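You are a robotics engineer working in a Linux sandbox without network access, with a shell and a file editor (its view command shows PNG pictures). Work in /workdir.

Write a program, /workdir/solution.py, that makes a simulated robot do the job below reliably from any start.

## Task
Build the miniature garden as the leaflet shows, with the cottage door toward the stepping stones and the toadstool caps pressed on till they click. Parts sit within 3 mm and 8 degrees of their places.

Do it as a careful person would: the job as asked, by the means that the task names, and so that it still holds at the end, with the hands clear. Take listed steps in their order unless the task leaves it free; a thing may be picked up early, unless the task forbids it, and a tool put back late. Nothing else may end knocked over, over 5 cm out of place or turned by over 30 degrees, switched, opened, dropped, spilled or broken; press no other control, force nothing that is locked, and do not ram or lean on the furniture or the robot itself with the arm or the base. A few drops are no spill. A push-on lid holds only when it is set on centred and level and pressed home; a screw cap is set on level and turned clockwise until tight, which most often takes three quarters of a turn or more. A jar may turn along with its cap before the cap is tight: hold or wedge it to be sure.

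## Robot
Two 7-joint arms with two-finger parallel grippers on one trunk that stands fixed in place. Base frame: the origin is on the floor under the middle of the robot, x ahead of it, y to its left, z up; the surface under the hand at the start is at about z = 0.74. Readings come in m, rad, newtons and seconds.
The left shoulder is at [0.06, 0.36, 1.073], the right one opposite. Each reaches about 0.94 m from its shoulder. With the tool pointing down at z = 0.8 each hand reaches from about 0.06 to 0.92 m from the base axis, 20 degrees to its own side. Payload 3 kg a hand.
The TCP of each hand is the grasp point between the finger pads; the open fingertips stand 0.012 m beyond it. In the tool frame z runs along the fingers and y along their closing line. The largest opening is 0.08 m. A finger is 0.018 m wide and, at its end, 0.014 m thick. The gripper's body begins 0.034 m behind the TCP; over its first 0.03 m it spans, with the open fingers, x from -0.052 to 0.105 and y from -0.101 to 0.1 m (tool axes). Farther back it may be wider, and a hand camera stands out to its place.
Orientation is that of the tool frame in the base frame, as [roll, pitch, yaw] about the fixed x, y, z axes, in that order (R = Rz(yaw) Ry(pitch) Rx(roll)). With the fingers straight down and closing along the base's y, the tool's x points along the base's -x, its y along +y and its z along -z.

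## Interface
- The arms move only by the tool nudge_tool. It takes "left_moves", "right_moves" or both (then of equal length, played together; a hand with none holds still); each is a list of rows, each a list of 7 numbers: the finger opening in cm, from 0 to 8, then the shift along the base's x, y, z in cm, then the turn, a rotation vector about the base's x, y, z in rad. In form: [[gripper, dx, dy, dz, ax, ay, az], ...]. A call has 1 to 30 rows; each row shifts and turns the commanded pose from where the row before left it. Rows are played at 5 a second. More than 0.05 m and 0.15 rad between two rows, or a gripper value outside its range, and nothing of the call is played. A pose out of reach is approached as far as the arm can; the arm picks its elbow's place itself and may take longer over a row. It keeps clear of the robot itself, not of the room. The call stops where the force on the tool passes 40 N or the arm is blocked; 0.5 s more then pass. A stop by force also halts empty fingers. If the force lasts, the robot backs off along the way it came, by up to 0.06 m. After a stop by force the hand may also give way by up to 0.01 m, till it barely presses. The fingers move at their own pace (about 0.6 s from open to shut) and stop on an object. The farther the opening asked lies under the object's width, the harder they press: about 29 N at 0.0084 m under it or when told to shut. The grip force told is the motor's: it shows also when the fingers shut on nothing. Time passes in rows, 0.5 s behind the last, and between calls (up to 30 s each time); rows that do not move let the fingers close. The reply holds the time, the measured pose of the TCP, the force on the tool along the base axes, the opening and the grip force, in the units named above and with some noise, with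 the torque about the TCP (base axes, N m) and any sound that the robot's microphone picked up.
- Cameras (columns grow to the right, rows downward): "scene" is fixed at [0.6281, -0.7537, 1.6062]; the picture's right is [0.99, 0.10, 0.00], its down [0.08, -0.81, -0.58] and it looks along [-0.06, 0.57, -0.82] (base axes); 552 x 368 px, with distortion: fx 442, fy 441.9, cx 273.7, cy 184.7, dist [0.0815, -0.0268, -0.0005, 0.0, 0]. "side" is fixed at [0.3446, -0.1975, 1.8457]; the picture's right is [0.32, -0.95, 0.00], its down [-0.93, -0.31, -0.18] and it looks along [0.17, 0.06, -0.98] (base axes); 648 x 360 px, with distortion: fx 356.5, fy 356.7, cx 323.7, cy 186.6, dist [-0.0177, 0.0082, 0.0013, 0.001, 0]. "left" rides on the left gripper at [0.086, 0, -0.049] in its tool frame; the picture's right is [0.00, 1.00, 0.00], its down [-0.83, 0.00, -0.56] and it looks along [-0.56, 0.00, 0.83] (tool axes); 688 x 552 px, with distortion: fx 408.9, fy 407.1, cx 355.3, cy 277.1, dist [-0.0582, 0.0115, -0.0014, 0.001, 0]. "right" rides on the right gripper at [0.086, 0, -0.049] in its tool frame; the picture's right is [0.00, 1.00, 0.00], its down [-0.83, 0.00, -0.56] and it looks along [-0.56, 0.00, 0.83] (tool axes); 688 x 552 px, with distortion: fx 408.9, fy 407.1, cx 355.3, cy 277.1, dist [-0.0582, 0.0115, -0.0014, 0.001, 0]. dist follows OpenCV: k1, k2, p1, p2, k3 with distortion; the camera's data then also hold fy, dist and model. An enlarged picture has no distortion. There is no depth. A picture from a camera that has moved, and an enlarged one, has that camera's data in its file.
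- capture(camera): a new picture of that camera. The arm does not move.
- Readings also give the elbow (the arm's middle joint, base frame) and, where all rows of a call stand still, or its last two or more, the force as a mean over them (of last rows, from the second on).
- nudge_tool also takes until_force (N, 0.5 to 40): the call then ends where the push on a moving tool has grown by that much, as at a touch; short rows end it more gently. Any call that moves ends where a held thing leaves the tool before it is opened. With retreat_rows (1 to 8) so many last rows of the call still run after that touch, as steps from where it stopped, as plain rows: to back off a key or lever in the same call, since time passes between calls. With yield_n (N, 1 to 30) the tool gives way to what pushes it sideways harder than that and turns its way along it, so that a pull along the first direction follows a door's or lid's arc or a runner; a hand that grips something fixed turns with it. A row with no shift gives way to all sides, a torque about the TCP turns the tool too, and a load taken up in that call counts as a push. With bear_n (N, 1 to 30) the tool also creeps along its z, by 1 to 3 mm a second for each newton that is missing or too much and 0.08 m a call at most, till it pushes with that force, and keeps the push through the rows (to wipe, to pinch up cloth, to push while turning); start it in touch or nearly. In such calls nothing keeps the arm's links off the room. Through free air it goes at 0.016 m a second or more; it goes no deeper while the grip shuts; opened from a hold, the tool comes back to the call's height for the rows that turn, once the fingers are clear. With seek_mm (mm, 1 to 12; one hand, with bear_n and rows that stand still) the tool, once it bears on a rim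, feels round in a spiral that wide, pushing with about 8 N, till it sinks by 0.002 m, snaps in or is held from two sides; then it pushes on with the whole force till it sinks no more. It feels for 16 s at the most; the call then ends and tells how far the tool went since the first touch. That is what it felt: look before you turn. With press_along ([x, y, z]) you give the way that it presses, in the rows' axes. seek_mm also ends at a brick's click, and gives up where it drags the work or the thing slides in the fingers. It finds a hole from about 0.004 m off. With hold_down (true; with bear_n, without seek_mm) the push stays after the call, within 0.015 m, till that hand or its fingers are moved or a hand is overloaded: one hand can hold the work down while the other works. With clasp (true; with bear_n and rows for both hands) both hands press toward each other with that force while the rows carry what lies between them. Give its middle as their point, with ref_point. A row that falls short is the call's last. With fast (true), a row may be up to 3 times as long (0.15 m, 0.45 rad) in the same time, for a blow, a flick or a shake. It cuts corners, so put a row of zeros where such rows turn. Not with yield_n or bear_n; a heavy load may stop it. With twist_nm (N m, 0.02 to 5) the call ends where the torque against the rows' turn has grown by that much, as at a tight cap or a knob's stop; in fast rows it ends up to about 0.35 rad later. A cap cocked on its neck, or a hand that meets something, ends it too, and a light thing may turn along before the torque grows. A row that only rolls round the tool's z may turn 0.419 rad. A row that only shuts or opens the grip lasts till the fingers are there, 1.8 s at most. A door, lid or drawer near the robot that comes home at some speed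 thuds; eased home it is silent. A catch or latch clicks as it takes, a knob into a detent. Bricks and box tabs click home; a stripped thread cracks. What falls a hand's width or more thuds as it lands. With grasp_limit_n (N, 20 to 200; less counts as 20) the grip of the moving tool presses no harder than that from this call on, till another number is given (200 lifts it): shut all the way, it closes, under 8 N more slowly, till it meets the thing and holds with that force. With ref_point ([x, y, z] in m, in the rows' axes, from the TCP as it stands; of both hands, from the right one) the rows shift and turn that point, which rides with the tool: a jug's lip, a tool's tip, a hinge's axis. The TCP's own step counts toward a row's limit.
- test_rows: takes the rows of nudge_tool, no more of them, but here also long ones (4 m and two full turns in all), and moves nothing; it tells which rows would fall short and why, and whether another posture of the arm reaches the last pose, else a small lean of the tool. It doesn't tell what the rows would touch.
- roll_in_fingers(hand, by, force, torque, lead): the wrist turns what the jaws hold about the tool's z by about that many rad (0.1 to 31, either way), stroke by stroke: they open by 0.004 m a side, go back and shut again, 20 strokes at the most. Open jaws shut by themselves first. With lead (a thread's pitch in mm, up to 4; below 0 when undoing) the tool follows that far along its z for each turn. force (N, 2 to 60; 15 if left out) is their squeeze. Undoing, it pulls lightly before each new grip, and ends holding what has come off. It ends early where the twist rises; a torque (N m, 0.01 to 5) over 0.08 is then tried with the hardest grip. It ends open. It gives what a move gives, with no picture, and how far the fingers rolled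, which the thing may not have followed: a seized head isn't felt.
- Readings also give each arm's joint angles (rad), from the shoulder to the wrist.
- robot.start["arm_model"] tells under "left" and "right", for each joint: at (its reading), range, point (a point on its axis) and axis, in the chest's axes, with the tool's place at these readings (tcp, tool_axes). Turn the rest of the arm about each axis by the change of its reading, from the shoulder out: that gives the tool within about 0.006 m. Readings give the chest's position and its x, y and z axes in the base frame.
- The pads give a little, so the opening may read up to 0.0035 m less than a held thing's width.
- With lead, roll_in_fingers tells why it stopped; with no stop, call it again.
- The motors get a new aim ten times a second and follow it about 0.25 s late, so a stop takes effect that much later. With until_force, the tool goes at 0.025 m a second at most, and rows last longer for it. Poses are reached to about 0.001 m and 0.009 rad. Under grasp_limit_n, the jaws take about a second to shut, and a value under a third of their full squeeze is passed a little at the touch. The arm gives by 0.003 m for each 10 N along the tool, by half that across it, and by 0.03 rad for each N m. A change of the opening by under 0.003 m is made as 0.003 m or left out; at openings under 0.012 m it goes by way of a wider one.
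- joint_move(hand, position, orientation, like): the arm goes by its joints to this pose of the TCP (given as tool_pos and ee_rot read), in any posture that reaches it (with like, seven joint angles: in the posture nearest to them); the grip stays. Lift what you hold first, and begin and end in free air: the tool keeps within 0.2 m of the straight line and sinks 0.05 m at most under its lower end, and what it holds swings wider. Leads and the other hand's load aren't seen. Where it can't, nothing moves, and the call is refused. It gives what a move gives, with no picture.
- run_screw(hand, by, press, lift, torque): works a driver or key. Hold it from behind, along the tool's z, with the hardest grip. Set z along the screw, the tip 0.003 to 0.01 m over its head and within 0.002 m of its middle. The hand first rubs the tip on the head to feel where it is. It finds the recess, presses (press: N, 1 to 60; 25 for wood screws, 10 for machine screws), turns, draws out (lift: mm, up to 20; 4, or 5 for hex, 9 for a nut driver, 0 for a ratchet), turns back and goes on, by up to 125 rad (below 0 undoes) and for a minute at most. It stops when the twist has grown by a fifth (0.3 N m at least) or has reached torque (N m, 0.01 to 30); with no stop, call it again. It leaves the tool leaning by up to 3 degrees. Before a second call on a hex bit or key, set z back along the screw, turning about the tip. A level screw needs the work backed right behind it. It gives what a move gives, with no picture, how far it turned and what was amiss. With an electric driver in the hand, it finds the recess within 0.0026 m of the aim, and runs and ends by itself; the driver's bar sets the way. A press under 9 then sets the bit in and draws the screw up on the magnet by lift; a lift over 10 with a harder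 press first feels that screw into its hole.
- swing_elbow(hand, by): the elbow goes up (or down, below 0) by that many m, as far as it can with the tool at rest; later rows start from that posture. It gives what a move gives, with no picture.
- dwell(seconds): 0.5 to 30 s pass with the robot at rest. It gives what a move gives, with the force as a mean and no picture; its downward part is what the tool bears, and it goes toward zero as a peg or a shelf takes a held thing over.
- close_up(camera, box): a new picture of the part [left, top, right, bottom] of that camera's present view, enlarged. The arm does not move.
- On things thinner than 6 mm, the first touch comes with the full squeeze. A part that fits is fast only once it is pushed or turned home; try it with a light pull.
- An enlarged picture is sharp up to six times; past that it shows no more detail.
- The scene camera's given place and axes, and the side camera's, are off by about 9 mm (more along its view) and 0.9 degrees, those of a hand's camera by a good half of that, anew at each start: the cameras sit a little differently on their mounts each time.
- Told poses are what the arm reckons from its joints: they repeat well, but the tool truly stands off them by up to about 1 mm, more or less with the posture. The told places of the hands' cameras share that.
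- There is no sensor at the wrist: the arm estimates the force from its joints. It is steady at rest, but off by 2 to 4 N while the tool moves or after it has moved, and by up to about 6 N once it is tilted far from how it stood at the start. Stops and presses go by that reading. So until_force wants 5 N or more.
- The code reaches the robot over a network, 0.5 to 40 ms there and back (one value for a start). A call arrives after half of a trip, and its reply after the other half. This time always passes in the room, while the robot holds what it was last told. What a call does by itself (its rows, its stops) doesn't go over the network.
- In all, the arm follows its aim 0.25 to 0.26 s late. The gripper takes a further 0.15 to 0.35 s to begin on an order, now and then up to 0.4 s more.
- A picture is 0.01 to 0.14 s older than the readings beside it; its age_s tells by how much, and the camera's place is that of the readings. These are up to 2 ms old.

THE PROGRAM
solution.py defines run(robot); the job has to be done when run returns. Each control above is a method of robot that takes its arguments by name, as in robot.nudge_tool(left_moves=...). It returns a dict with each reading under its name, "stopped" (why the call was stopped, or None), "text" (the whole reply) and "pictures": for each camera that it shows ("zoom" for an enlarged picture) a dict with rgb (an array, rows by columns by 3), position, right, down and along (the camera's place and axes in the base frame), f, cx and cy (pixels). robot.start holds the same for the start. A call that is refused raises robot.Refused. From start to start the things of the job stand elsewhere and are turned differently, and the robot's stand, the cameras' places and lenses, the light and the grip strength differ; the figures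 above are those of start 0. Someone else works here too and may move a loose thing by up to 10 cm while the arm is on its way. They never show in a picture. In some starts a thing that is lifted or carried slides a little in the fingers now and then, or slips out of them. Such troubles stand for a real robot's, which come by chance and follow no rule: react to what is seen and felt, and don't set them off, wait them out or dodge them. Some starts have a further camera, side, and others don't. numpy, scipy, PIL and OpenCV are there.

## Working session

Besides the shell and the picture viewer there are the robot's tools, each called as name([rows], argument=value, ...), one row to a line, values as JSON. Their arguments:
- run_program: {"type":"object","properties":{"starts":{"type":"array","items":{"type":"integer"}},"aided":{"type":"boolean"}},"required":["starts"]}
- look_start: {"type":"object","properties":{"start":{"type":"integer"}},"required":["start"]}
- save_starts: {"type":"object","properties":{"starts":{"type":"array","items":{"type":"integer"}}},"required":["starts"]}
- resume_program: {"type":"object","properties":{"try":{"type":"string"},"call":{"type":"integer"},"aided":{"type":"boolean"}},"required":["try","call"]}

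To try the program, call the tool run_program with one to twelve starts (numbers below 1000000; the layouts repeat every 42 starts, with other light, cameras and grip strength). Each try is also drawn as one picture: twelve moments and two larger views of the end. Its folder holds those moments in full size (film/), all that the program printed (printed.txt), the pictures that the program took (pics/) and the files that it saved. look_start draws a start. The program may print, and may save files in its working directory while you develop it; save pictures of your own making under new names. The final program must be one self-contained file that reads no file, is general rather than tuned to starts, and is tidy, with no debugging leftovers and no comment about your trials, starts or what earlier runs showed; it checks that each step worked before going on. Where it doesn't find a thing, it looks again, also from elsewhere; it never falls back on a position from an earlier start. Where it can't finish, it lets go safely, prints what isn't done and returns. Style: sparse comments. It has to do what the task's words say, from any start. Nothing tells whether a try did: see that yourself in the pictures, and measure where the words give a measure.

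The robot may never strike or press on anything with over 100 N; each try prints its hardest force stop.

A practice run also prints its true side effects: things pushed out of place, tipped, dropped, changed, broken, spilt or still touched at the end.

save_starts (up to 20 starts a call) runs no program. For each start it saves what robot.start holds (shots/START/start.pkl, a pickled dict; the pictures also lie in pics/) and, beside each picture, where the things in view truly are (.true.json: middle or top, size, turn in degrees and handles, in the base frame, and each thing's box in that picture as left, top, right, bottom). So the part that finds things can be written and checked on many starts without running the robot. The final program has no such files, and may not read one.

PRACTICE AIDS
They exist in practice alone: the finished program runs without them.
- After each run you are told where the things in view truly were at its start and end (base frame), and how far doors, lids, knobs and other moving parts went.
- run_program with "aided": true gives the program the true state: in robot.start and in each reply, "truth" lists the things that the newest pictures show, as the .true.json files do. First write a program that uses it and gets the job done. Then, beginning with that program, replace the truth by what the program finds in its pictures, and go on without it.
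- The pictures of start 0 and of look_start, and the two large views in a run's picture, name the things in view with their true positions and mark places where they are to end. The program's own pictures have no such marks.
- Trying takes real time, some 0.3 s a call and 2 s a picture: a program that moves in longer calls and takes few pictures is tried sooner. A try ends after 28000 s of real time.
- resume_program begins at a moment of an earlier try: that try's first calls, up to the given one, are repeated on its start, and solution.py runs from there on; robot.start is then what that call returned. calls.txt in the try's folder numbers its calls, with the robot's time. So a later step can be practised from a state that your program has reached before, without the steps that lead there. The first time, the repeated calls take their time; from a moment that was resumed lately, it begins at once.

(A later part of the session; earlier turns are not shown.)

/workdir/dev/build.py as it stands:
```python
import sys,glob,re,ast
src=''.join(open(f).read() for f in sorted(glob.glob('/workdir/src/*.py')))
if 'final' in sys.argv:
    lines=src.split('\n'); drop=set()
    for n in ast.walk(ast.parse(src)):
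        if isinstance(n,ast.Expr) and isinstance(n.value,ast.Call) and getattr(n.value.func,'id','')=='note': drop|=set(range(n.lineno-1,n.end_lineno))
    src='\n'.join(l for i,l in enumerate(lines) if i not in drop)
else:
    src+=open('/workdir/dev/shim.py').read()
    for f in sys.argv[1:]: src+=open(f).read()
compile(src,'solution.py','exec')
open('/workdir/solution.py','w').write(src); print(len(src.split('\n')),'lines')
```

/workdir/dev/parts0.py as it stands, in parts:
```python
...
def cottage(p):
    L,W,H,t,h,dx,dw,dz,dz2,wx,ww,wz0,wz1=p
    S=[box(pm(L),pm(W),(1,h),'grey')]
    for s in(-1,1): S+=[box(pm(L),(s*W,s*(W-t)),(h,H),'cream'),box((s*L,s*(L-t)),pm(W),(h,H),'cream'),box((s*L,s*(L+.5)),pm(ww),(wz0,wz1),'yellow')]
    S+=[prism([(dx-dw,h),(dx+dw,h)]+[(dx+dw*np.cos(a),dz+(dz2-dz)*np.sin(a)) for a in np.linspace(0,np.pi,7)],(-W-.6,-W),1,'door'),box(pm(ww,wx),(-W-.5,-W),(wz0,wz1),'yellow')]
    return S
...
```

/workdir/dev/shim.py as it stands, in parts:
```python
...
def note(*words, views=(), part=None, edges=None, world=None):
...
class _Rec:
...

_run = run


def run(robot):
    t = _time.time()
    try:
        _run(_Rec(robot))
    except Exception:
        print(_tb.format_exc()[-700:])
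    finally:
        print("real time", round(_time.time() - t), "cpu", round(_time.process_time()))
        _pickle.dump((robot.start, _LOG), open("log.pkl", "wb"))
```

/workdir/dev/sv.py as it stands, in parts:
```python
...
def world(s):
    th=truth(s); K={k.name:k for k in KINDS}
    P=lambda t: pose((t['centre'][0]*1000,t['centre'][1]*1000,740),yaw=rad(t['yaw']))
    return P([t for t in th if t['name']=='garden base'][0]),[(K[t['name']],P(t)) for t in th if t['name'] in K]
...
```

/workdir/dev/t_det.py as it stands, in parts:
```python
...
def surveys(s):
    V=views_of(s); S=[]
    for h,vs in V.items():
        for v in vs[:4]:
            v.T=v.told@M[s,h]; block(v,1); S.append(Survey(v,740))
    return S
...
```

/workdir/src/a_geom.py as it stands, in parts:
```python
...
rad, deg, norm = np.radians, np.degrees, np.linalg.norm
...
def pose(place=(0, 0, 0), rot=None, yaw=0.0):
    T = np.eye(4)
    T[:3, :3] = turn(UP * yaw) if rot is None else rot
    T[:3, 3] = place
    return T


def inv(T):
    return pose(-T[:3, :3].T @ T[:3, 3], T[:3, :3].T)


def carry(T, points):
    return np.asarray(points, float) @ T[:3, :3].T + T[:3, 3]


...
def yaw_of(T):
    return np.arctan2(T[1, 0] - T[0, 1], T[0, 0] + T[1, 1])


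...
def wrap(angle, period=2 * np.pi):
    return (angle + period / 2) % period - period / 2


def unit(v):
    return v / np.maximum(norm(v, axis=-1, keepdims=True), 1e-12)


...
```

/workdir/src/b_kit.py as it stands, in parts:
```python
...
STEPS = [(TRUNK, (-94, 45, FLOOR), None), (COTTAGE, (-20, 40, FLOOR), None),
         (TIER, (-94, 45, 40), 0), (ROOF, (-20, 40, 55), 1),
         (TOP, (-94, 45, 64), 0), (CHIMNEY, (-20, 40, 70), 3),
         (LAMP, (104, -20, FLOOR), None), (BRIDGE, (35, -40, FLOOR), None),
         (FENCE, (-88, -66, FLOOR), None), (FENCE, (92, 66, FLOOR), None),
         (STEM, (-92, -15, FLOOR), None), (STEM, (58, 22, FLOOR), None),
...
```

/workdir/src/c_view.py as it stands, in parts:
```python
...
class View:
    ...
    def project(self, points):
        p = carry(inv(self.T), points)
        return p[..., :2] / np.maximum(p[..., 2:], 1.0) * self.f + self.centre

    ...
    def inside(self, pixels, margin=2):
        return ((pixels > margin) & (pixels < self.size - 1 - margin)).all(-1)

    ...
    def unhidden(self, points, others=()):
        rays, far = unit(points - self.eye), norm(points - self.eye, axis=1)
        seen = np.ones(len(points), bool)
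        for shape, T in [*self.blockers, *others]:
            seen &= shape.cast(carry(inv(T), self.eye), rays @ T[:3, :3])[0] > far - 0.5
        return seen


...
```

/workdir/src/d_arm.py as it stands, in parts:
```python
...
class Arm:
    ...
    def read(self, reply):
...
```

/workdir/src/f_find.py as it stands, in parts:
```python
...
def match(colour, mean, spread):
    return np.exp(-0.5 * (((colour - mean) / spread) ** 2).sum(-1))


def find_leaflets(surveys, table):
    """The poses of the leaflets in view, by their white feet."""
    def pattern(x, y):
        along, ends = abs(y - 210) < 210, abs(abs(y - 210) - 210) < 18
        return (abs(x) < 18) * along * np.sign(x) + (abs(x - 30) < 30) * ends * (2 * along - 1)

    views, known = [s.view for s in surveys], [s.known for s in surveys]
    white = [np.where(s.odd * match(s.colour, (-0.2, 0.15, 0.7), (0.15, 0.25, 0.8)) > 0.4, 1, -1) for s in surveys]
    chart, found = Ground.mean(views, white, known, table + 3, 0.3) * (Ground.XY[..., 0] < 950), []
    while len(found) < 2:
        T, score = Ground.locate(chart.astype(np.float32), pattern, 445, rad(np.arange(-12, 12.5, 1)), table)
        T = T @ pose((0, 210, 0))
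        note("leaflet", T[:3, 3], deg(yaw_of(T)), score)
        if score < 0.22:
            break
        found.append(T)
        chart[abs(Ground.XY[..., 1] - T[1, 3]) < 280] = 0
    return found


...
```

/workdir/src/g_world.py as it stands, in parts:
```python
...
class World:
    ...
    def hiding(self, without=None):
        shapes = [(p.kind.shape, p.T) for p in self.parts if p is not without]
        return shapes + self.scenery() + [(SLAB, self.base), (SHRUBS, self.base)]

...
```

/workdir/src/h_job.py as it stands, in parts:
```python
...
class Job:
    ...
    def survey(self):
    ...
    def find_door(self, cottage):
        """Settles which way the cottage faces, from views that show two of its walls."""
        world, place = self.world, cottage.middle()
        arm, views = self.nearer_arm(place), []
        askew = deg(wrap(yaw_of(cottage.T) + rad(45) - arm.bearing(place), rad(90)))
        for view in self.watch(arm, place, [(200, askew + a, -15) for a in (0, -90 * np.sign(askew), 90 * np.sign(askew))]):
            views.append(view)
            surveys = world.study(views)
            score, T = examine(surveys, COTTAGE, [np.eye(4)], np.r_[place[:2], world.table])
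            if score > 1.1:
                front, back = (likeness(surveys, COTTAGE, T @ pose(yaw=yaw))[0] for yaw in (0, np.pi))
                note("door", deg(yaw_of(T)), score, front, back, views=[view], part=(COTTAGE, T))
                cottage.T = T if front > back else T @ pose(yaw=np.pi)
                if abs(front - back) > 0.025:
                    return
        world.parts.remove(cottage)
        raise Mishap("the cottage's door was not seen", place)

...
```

run_program(starts=[2,13])

```text
start 2: the program ran to its end; ended at 602 s after 298 calls; force stops 0; side effects: none; picture: runs/011_start2/film.png
truly, at the start (base frame, m): garden base middle [0.661, -0.161, 0.752], turned -174.0 degrees; cottage middle [0.705, 0.039, 0.766], turned -58.0 degrees; footbridge middle [0.591, -0.363, 0.758], turned 141.0 degrees; picket fence middle [0.702, -0.371, 0.758], turned -2.0 degrees; picket fence middle [0.448, -0.06, 0.758], turned 115.0 degrees; fir trunk middle [0.524, 0.071, 0.774], turned -107.0 degrees; toadstool stem middle [0.496, -0.487, 0.757], turned -31.0 degrees; toadstool stem middle [0.504, -0.429, 0.757], turned -140.0 degrees; lamp post middle [0.772, 0.164, 0.773], turned -120.0 degrees; cottage roof middle [0.701, 0.213, 0.755], turned -100.0 degrees; chimney middle [0.689, 0.101, 0.759], turned 122.0 degrees; lower fir tier middle [0.507, 0.13, 0.752], turned 86.0 degrees; fir top middle [0.343, 0.137, 0.761], turned 87.0 degrees; toadstool cap middle [0.7, -0.565, 0.749], turned 147.0 degrees; toadstool cap middle [0.676, -0.48, 0.749], turned 40.0 degrees; spout middle [0.56, 0.345, 0.754], turned -90.0 degrees
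truly, at the end (base frame, m): garden base middle [0.661, -0.161, 0.752], turned -174.0 degrees; cottage middle [0.685, -0.199, 0.776], turned -174.0 degrees; footbridge middle [0.621, -0.126, 0.768], turned -173.0 degrees; picket fence middle [0.577, -0.237, 0.768], turned 7.0 degrees; picket fence middle [0.741, -0.086, 0.768], turned 6.0 degrees; fir trunk middle [0.759, -0.195, 0.784], turned -136.0 degrees; toadstool stem middle [0.605, -0.189, 0.767], turned -64.0 degrees; toadstool stem middle [0.751, -0.136, 0.767], turned 136.0 degrees; lamp post middle [0.555, -0.153, 0.783], turned -174.0 degrees; cottage roof middle [0.684, -0.2, 0.81], turned 6.0 degrees; chimney middle [0.685, -0.2, 0.829], turned 97.0 degrees; lower fir tier middle [0.759, -0.195, 0.792], turned 57.0 degrees; fir top middle [0.759, -0.195, 0.825], turned 26.0 degrees; toadstool cap middle [0.605, -0.189, 0.788], turned -172.0 degrees; toadstool cap middle [0.75, -0.135, 0.789], turned 117.0 degrees; middle slate middle [0.623, 0.55, 0.745], turned -90.0 degrees
Step 4: the cottage roof is not where it was.
real time 861 cpu 94

start 13: the program ran to its end; ended at 600 s after 305 calls; force stops 0; side effects: none; picture: runs/011_start13/film.png
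truly, at the start (base frame, m): garden base middle [0.426, -0.052, 0.752], turned 36.0 degrees; cottage middle [0.5, 0.162, 0.766], turned 133.0 degrees; footbridge middle [0.545, -0.258, 0.758], turned -50.0 degrees; picket fence middle [0.689, -0.021, 0.758], turned 175.0 degrees; picket fence middle [0.68, -0.277, 0.758], turned -125.0 degrees; fir trunk middle [0.562, 0.159, 0.774], turned -122.0 degrees; toadstool stem middle [0.766, -0.088, 0.757], turned 152.0 degrees; toadstool stem middle [0.488, -0.288, 0.757], turned -7.0 degrees; lamp post middle [0.731, 0.229, 0.773], turned -95.0 degrees; cottage roof middle [0.701, 0.064, 0.755], turned 26.0 degrees; chimney middle [0.763, 0.252, 0.759], turned 8.0 degrees; lower fir tier middle [0.655, 0.274, 0.752], turned 58.0 degrees; fir top middle [0.477, 0.358, 0.761], turned -46.0 degrees; toadstool cap middle [0.76, -0.005, 0.749], turned 177.0 degrees; toadstool cap middle [0.636, -0.079, 0.749], turned 93.0 degrees; plant cup middle [0.635, 0.452, 0.773], turned -90.0 degrees
truly, at the end (base frame, m): garden base middle [0.426, -0.052, 0.752], turned 36.0 degrees; cottage middle [0.387, -0.032, 0.776], turned 36.0 degrees; footbridge middle [0.479, -0.063, 0.768], turned -144.0 degrees; picket fence middle [0.395, -0.157, 0.768], turned 36.0 degrees; picket fence middle [0.461, 0.055, 0.768], turned 36.0 degrees; fir trunk middle [0.324, -0.071, 0.784], turned -160.0 degrees; toadstool stem middle [0.361, -0.119, 0.767], turned -146.0 degrees; toadstool stem middle [0.46, 0.0, 0.767], turned 175.0 degrees; lamp post middle [0.522, -0.007, 0.783], turned -144.0 degrees; cottage roof middle [0.387, -0.032, 0.81], turned 36.0 degrees; chimney middle [0.388, -0.032, 0.829], turned 36.0 degrees; lower fir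 tier middle [0.323, -0.072, 0.792], turned 67.0 degrees; fir top middle [0.324, -0.072, 0.825], turned -174.0 degrees; toadstool cap middle [0.46, 0.0, 0.788], turned -176.0 degrees; toadstool cap middle [0.361, -0.119, 0.788], turned 79.0 degrees; middle slate middle [0.623, 0.65, 0.745], turned -90.0 degrees
Step 2: the cottage was not gripped well.
real time 846 cpu 97
```

```bash
cd /workdir/runs; ls 011_start13 | grep -v dbg; ls 011_start13/pics | tail -5; sed -n 1,200p 011_start13/notes.txt | grep -v "lawn\|sighting" | cut -c1-170 | head -75; grep -B3 -A12 MISHAP 011_start2/notes.txt | cut -c1-170
```

```text
calls.txt
film
film.png
log.pkl
notes.txt
pics
printed.txt
solution.py
world.pkl
335_zoom.png
336_zoom.json
336_zoom.png
343_zoom.json
343_zoom.png
9 leaflet [810. -53. 740.] 0.0 0.68
9 leaflet [ 948. -542.  740.] 0.0 0.19
19 calibrated right 6 [427.45 -51.77 740.31] 36.45 [ 1.15 -1.58 -2.91] [-1.34 -1.39  1.95] 0.96
28 leaflet [813. -50. 740.] 0.0 0.73
28 leaflet [948. 388. 740.] 0.0 0.26
38 calibrated left 5 [426.44 -50.66 741.05] 36.44 [-0.06  0.02  8.17] [-0.39 -0.75  7.58] 0.95
38 leaflet [812.33 -50.03 740.  ] 1.0 0.74
38 leaflet [948. 439. 740.] 0.0 0.31
38 surveyed 1013.0 [(array([812.57, -48.82, 739.88]), np.float64(0.8429544857003587)), (array([946.41, 440.55, 739.98]), np.float64(0.0015151776084622503))] 14 9470
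38 STEP 0 fir trunk
38 chosen 0.01 ('left', array([562.92, 159.17, 739.83]), (8, 0, 0, 0))
40 refit fir trunk [563.12 158.82 739.66] [ 0.2  -0.34 -0.17] [ 0. -0. -0.] 0.92
43 grip 7.6 8 [ 1.5 -0.9  1. ] [ 0.25  0.43 -0.52]
45 held [-0.27  0.49 -0.16] [-0.07 -0.65  0.07] tilt 0.77 0.95
47 base [-0.28  0.3   0.33] -0.05 0.86
48 held [ 0.07 -0.03 -0.12] [ 0.03 -0.07  0.03] tilt 0.35 0.92
49 hover [-0.67 -0.23  9.84] [ 1.1 -0.9  0.1]
50 stopped stopped in row 8 (left hand): the force on the tool changed by as much as was asked; the commanded pose now lies on the row's line, as far along as the tool go
50 down [-0.27 -0.03 -0.06] [ 1.1 -1.2  2.5] 
54 refit fir trunk [324.76 -70.46 749.87] [-0.06  0.65 -0.46] [-0.05 -0.13  0.  ] 0.91
54 STEP 1 cottage
56 door 132.63 1.48 0.54 0.51
56 chosen 0.2 ('left', array([501.09, 161.26, 739.35]), (40, 0, 0, 270))
58 refit cottage [501.11 161.5  739.56] [0.02 0.24 0.21] [-0.   -0.   -0.05] 0.98
61 grip 0.0 40 [ 1.6 -0.6  0.2] [-0.34  0.16 -0.14]
62 MISHAP the cottage was not gripped well
71 door 133.12 1.46 0.55 0.53
71 chosen 0.19 ('left', array([439.35, 135.31, 739.33]), (40, 0, 0, 270))
73 refit cottage [439.47 135.77 739.53] [0.12 0.46 0.2 ] [-0.   -0.   -0.06] 0.97
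76 grip 40.0 40 [-0.2 -0.2  0.9] [-0.08  0.57  0.12]
78 held [-0.03  0.45 -0.16] [-0.23  0.25 -0.02] tilt 0.32 0.94
80 base [-0.08 -0.05 -0.37] -0.01 0.72
81 held [-0.07  0.03 -0.04] [-0.02 -0.19 -0.06] tilt 0.21 0.93
82 hover [-0.24  0.27 10.24] [ 1.6  2.1 -0.6]
83 stopped stopped in row 8 (left hand): the force on the tool changed by as much as was asked; the commanded pose now lies on the row's line, as far along as the tool go
83 down [ 0.41 -0.25 -0.76] [ 2.1 -0.1  0.5] 
87 refit cottage [387.98 -31.53 749.26] [ 0.7  -0.26 -0.7 ] [-0.17  0.12  0.07] 0.97
87 STEP 2 lower fir tier
87 chosen 0.1 ('left', array([655.74, 274.35, 739.96]), (52, 0, 0, 0))
89 refit lower fir tier [655.47 274.1  740.22] [-0.27 -0.25  0.27] [-0.   -0.    0.32] 0.9
92 grip 50.4 52 [0.9 0.1 0.9] [-0.46  0.05 -0.14]
94 held [-0.36 -0.15  0.33] [-0.01 -0.03  0.07] tilt 0.18 0.79
96 base [0.12 0.07 0.23] 0.04 0.84
97 refit fir trunk [324.73 -70.68 749.72] [-0.05 -0.27 -0.  ] [0. 0. 0.] 0.94
98 held [-0.04  0.01  0.03] [-0.06  0.07  0.19] tilt 0.12 0.82
99 hover [-0.11  0.4  41.22] [0.7 0.  0.6]
100 stopped stopped in row 23 (left hand): the force on the tool changed by as much as was asked; the commanded pose now lies on the row's line, as far along as the tool 
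100 down [ 0.29 -0.4   0.02] [0.1 0.2 1.3] 
104 refit lower fir tier [324.07 -71.22 779.97] [-0.59 -0.56  0.25] [ 0.02 -0.23  0.69] 0.89
104 STEP 3 cottage roof
104 chosen 1.73 ('left', array([701.92,  63.76, 739.54]), (54, 0, 0, 0))
106 refit cottage roof [701.93  63.59 739.52] [ 0.01 -0.17 -0.03] [-0.   -0.    0.13] 0.96
109 grip 53.6 54 [ 1.1 -0.1  1.4] [-0.62 -0.4   0.62]
111 held [-0.12 -0.81 -0.01] [ 0.01  0.02 -0.14] tilt 0.13 0.9
113 base [ 0.45  0.09 -0.05] -0.02 0.87
114 refit cottage [388.25 -31.72 749.37] [-0.27 -0.4  -0.07] [-0.   -0.   -0.17] 0.95
115 held [-0.05  0.01  0.01] [ 0.   -0.08  0.02] tilt 0.27 0.86
116 hover [0.37 0.35 9.51] [1.8 0.1 0.3]
117 stopped stopped in row 8 (left hand): the force on the tool changed by as much as was asked; the commanded pose now lies on the row's line, as far along as the tool g
117 down [-0.14 -0.25  0.11] [1.3 0.1 2.1] 
121 refit cottage roof [388.32 -31.99 794.51] [-0.02 -0.4   0.14] [ 0.11  0.15 -0.08] 0.97
121 STEP 4 fir top
121 chosen 0.66 ('left', array([478.38, 357.59, 740.05]), (38, 0, 0, 0))
123 refit fir top [478.6  357.62 740.07] [0.22 0.03 0.02] [ 0.   -0.   -0.38] 0.91
126 grip 37.1 38 [0.9 0.2 2.1] [0.83 0.14 0.44]
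128 held [-0.08  0.03  0.14] [-0.04  0.93  0.09] tilt 0.8 0.87
130 base [-0.41  0.81 -0.24] 0.03 0.65
131 refit fir trunk [325.07 -70.78 749.49] [ 0.31 -1.01  0.07] [0. 0. 0.] 0.92
132 held [-0.16 -0.02  0.18] [-0.26  0.06  0.01] tilt 0.43 0.92
133 hover [-0.12 -0.67 16.4 ] [0.8 0.4 1.7]
134 stopped stopped in row 11 (left hand): the force on the tool changed by as much as was asked; the commanded pose now lies on the row's line, as far along as the tool 
134 down [ 0.38 -0.97  0.2 ] [ 0.3 -0.6  1.8] 
138 refit fir top [325.39 -71.86 803.37] [ 0.44 -1.12 -0.12] [-0.34  0.2   0.03] 0.96
138 STEP 5 chimney
138 chosen 0.18 ('left', array([763.47, 251.52, 739.84]), (14, 0, 0, 0))
90 STEP 3 cottage roof
90 chosen 3.63 ('left', array([701.88, 213.25, 739.67]), (54, -20, 0, 0))
93 refit cottage roof [703.55 215.94 739.76] [1.68 2.69 0.09] [ 0.    0.   -1.88] 0.51
93 MISHAP the cottage roof is not where it was
99 lawn [870. 325. 740.] 15.0 0.21
99 lawn [765. 466. 740.] -50.0 0.24
99 lawn [774. -59. 740.] -160.0 0.28
99 sighting cottage roof [734.04 256.61 739.41] 78.48 0.0 1.56
99 chosen 6.06 ('left', array([734.04, 256.61, 739.41]), (50, 20, 0, 90))
101 refit cottage roof [734.32 256.5  739.68] [ 0.29 -0.11  0.27] [ 0.    0.   -0.02] 0.92
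104 grip 49.7 50 [-0.2 -0.3  2.1] [-0.26  1.08  0.42]
106 held [ 0.03  0.07 -0.07] [-0.25 -0.28 -0.19] tilt 0.48 0.93
109 base [ 0.25  0.37 -0.5 ] 0.12 0.88
110 refit cottage [ 685.17 -198.14  749.11] [-0.33 -0.43  0.58] [-0.    0.    0.14] 0.77
111 held [ 0.08 -0.03 -0.02] [-0.    0.24  0.14] tilt 0.07 0.95
112 hover [-0.92 -0.55  9.15] [0.  0.2 1.7]
```

```bash
cd /workdir && python3 - <<'E'
p='src/f_find.py'; s=open(p).read()
s=s.replace("white = [np.where(s.odd * match(s.colour, (-0.2, 0.15, 0.7), (0.15, 0.25, 0.8)) > 0.4, 1, -1) for s in surveys]","white = [s.odd * match(s.colour, (-0.2, 0.15, 0.7), (0.15, 0.25, 0.8)) > 0.4 for s in surveys]").replace("if score < 0.22:","if score < 0.09:")
s+='''

def door_shows(survey, T, others):
    """Whether the cottage at T has its door where it should be, or None if that part of its wall cannot be seen."""
    view, points = survey.view, carry(T, list(itertools.product((-14, -10, -6), [-20.7], (17, 23, 29))))
    pixels = view.project(points)
    seen = view.inside(pixels) & view.unhidden(points, others) & (unit(points - view.eye) @ T[:3, 1] > 0.2)
    if seen.sum() < 5:
        return None
    u, v = pixels[seen].astype(int).T
    note("door colour", np.median(survey.colour[v, u], axis=0))
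    return np.median(survey.colour[v, u] @ (-1, 1, 0)) > 0.8
'''
open(p,'w').write(s)
p='src/h_job.py'; s=open(p).read()
a=s.index('            if score > 1.1:\n                front'); b=s.index('        world.parts.remove(cottage)')
s=s[:a]+'''            for facing in (T, T @ pose(yaw=np.pi)) if score > 1.1 else ():
                shows = door_shows(surveys[-1], facing, world.hiding(cottage))
                if shows is not None:
                    cottage.T = facing if shows else facing @ pose(yaw=np.pi)
                    return
'''+s[b:]
open(p,'w').write(s)
p='dev/shim.py'; s=open(p).read()
s=s.replace('''        _run(_Rec(robot))
''','''        rec = _Rec(robot)
        _run(rec)
        if "truth" in robot.start:
            _verdict(rec)
''').replace('''_run = run
''','''def _verdict(rec):
    th = rec.capture(camera="scene")["truth"]
    th = th["things"] if isinstance(th, dict) else th
    P = lambda t: pose((t["centre"][0] * 1000, t["centre"][1] * 1000, t["foot_top_z"][0] * 1000), yaw=rad(t["yaw"]))
    base, bad, worst = [P(t) for t in th if t["name"] == "garden base"][0], [], np.zeros(3)
    for kind, seat, _ in STEPS:
        c = [(inv(base @ pose(seat)) @ P(t), t["tilt"]) for t in th if t["name"] == kind.name]
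        if not c:
            bad.append(kind.name + " unseen")
            continue
        o, tilt = min(c, key=lambda o: norm(o[0][:3, 3]))
        e = np.array([norm(o[:2, 3]), abs(o[2, 3]), max(tilt, abs(deg(wrap(yaw_of(o), kind.period))) if kind.keyed else 0)])
        if (e > (3, 3, 8)).any():
            bad.append(f"{kind.name} {e.round()}")
        else:
            worst = np.maximum(worst, e)
    print("VERDICT", bad[:3] or "ok", len(bad), worst)


_run = run
''')
open(p,'w').write(s)
E
python3 dev/build.py
```

```text
1714 lines
```

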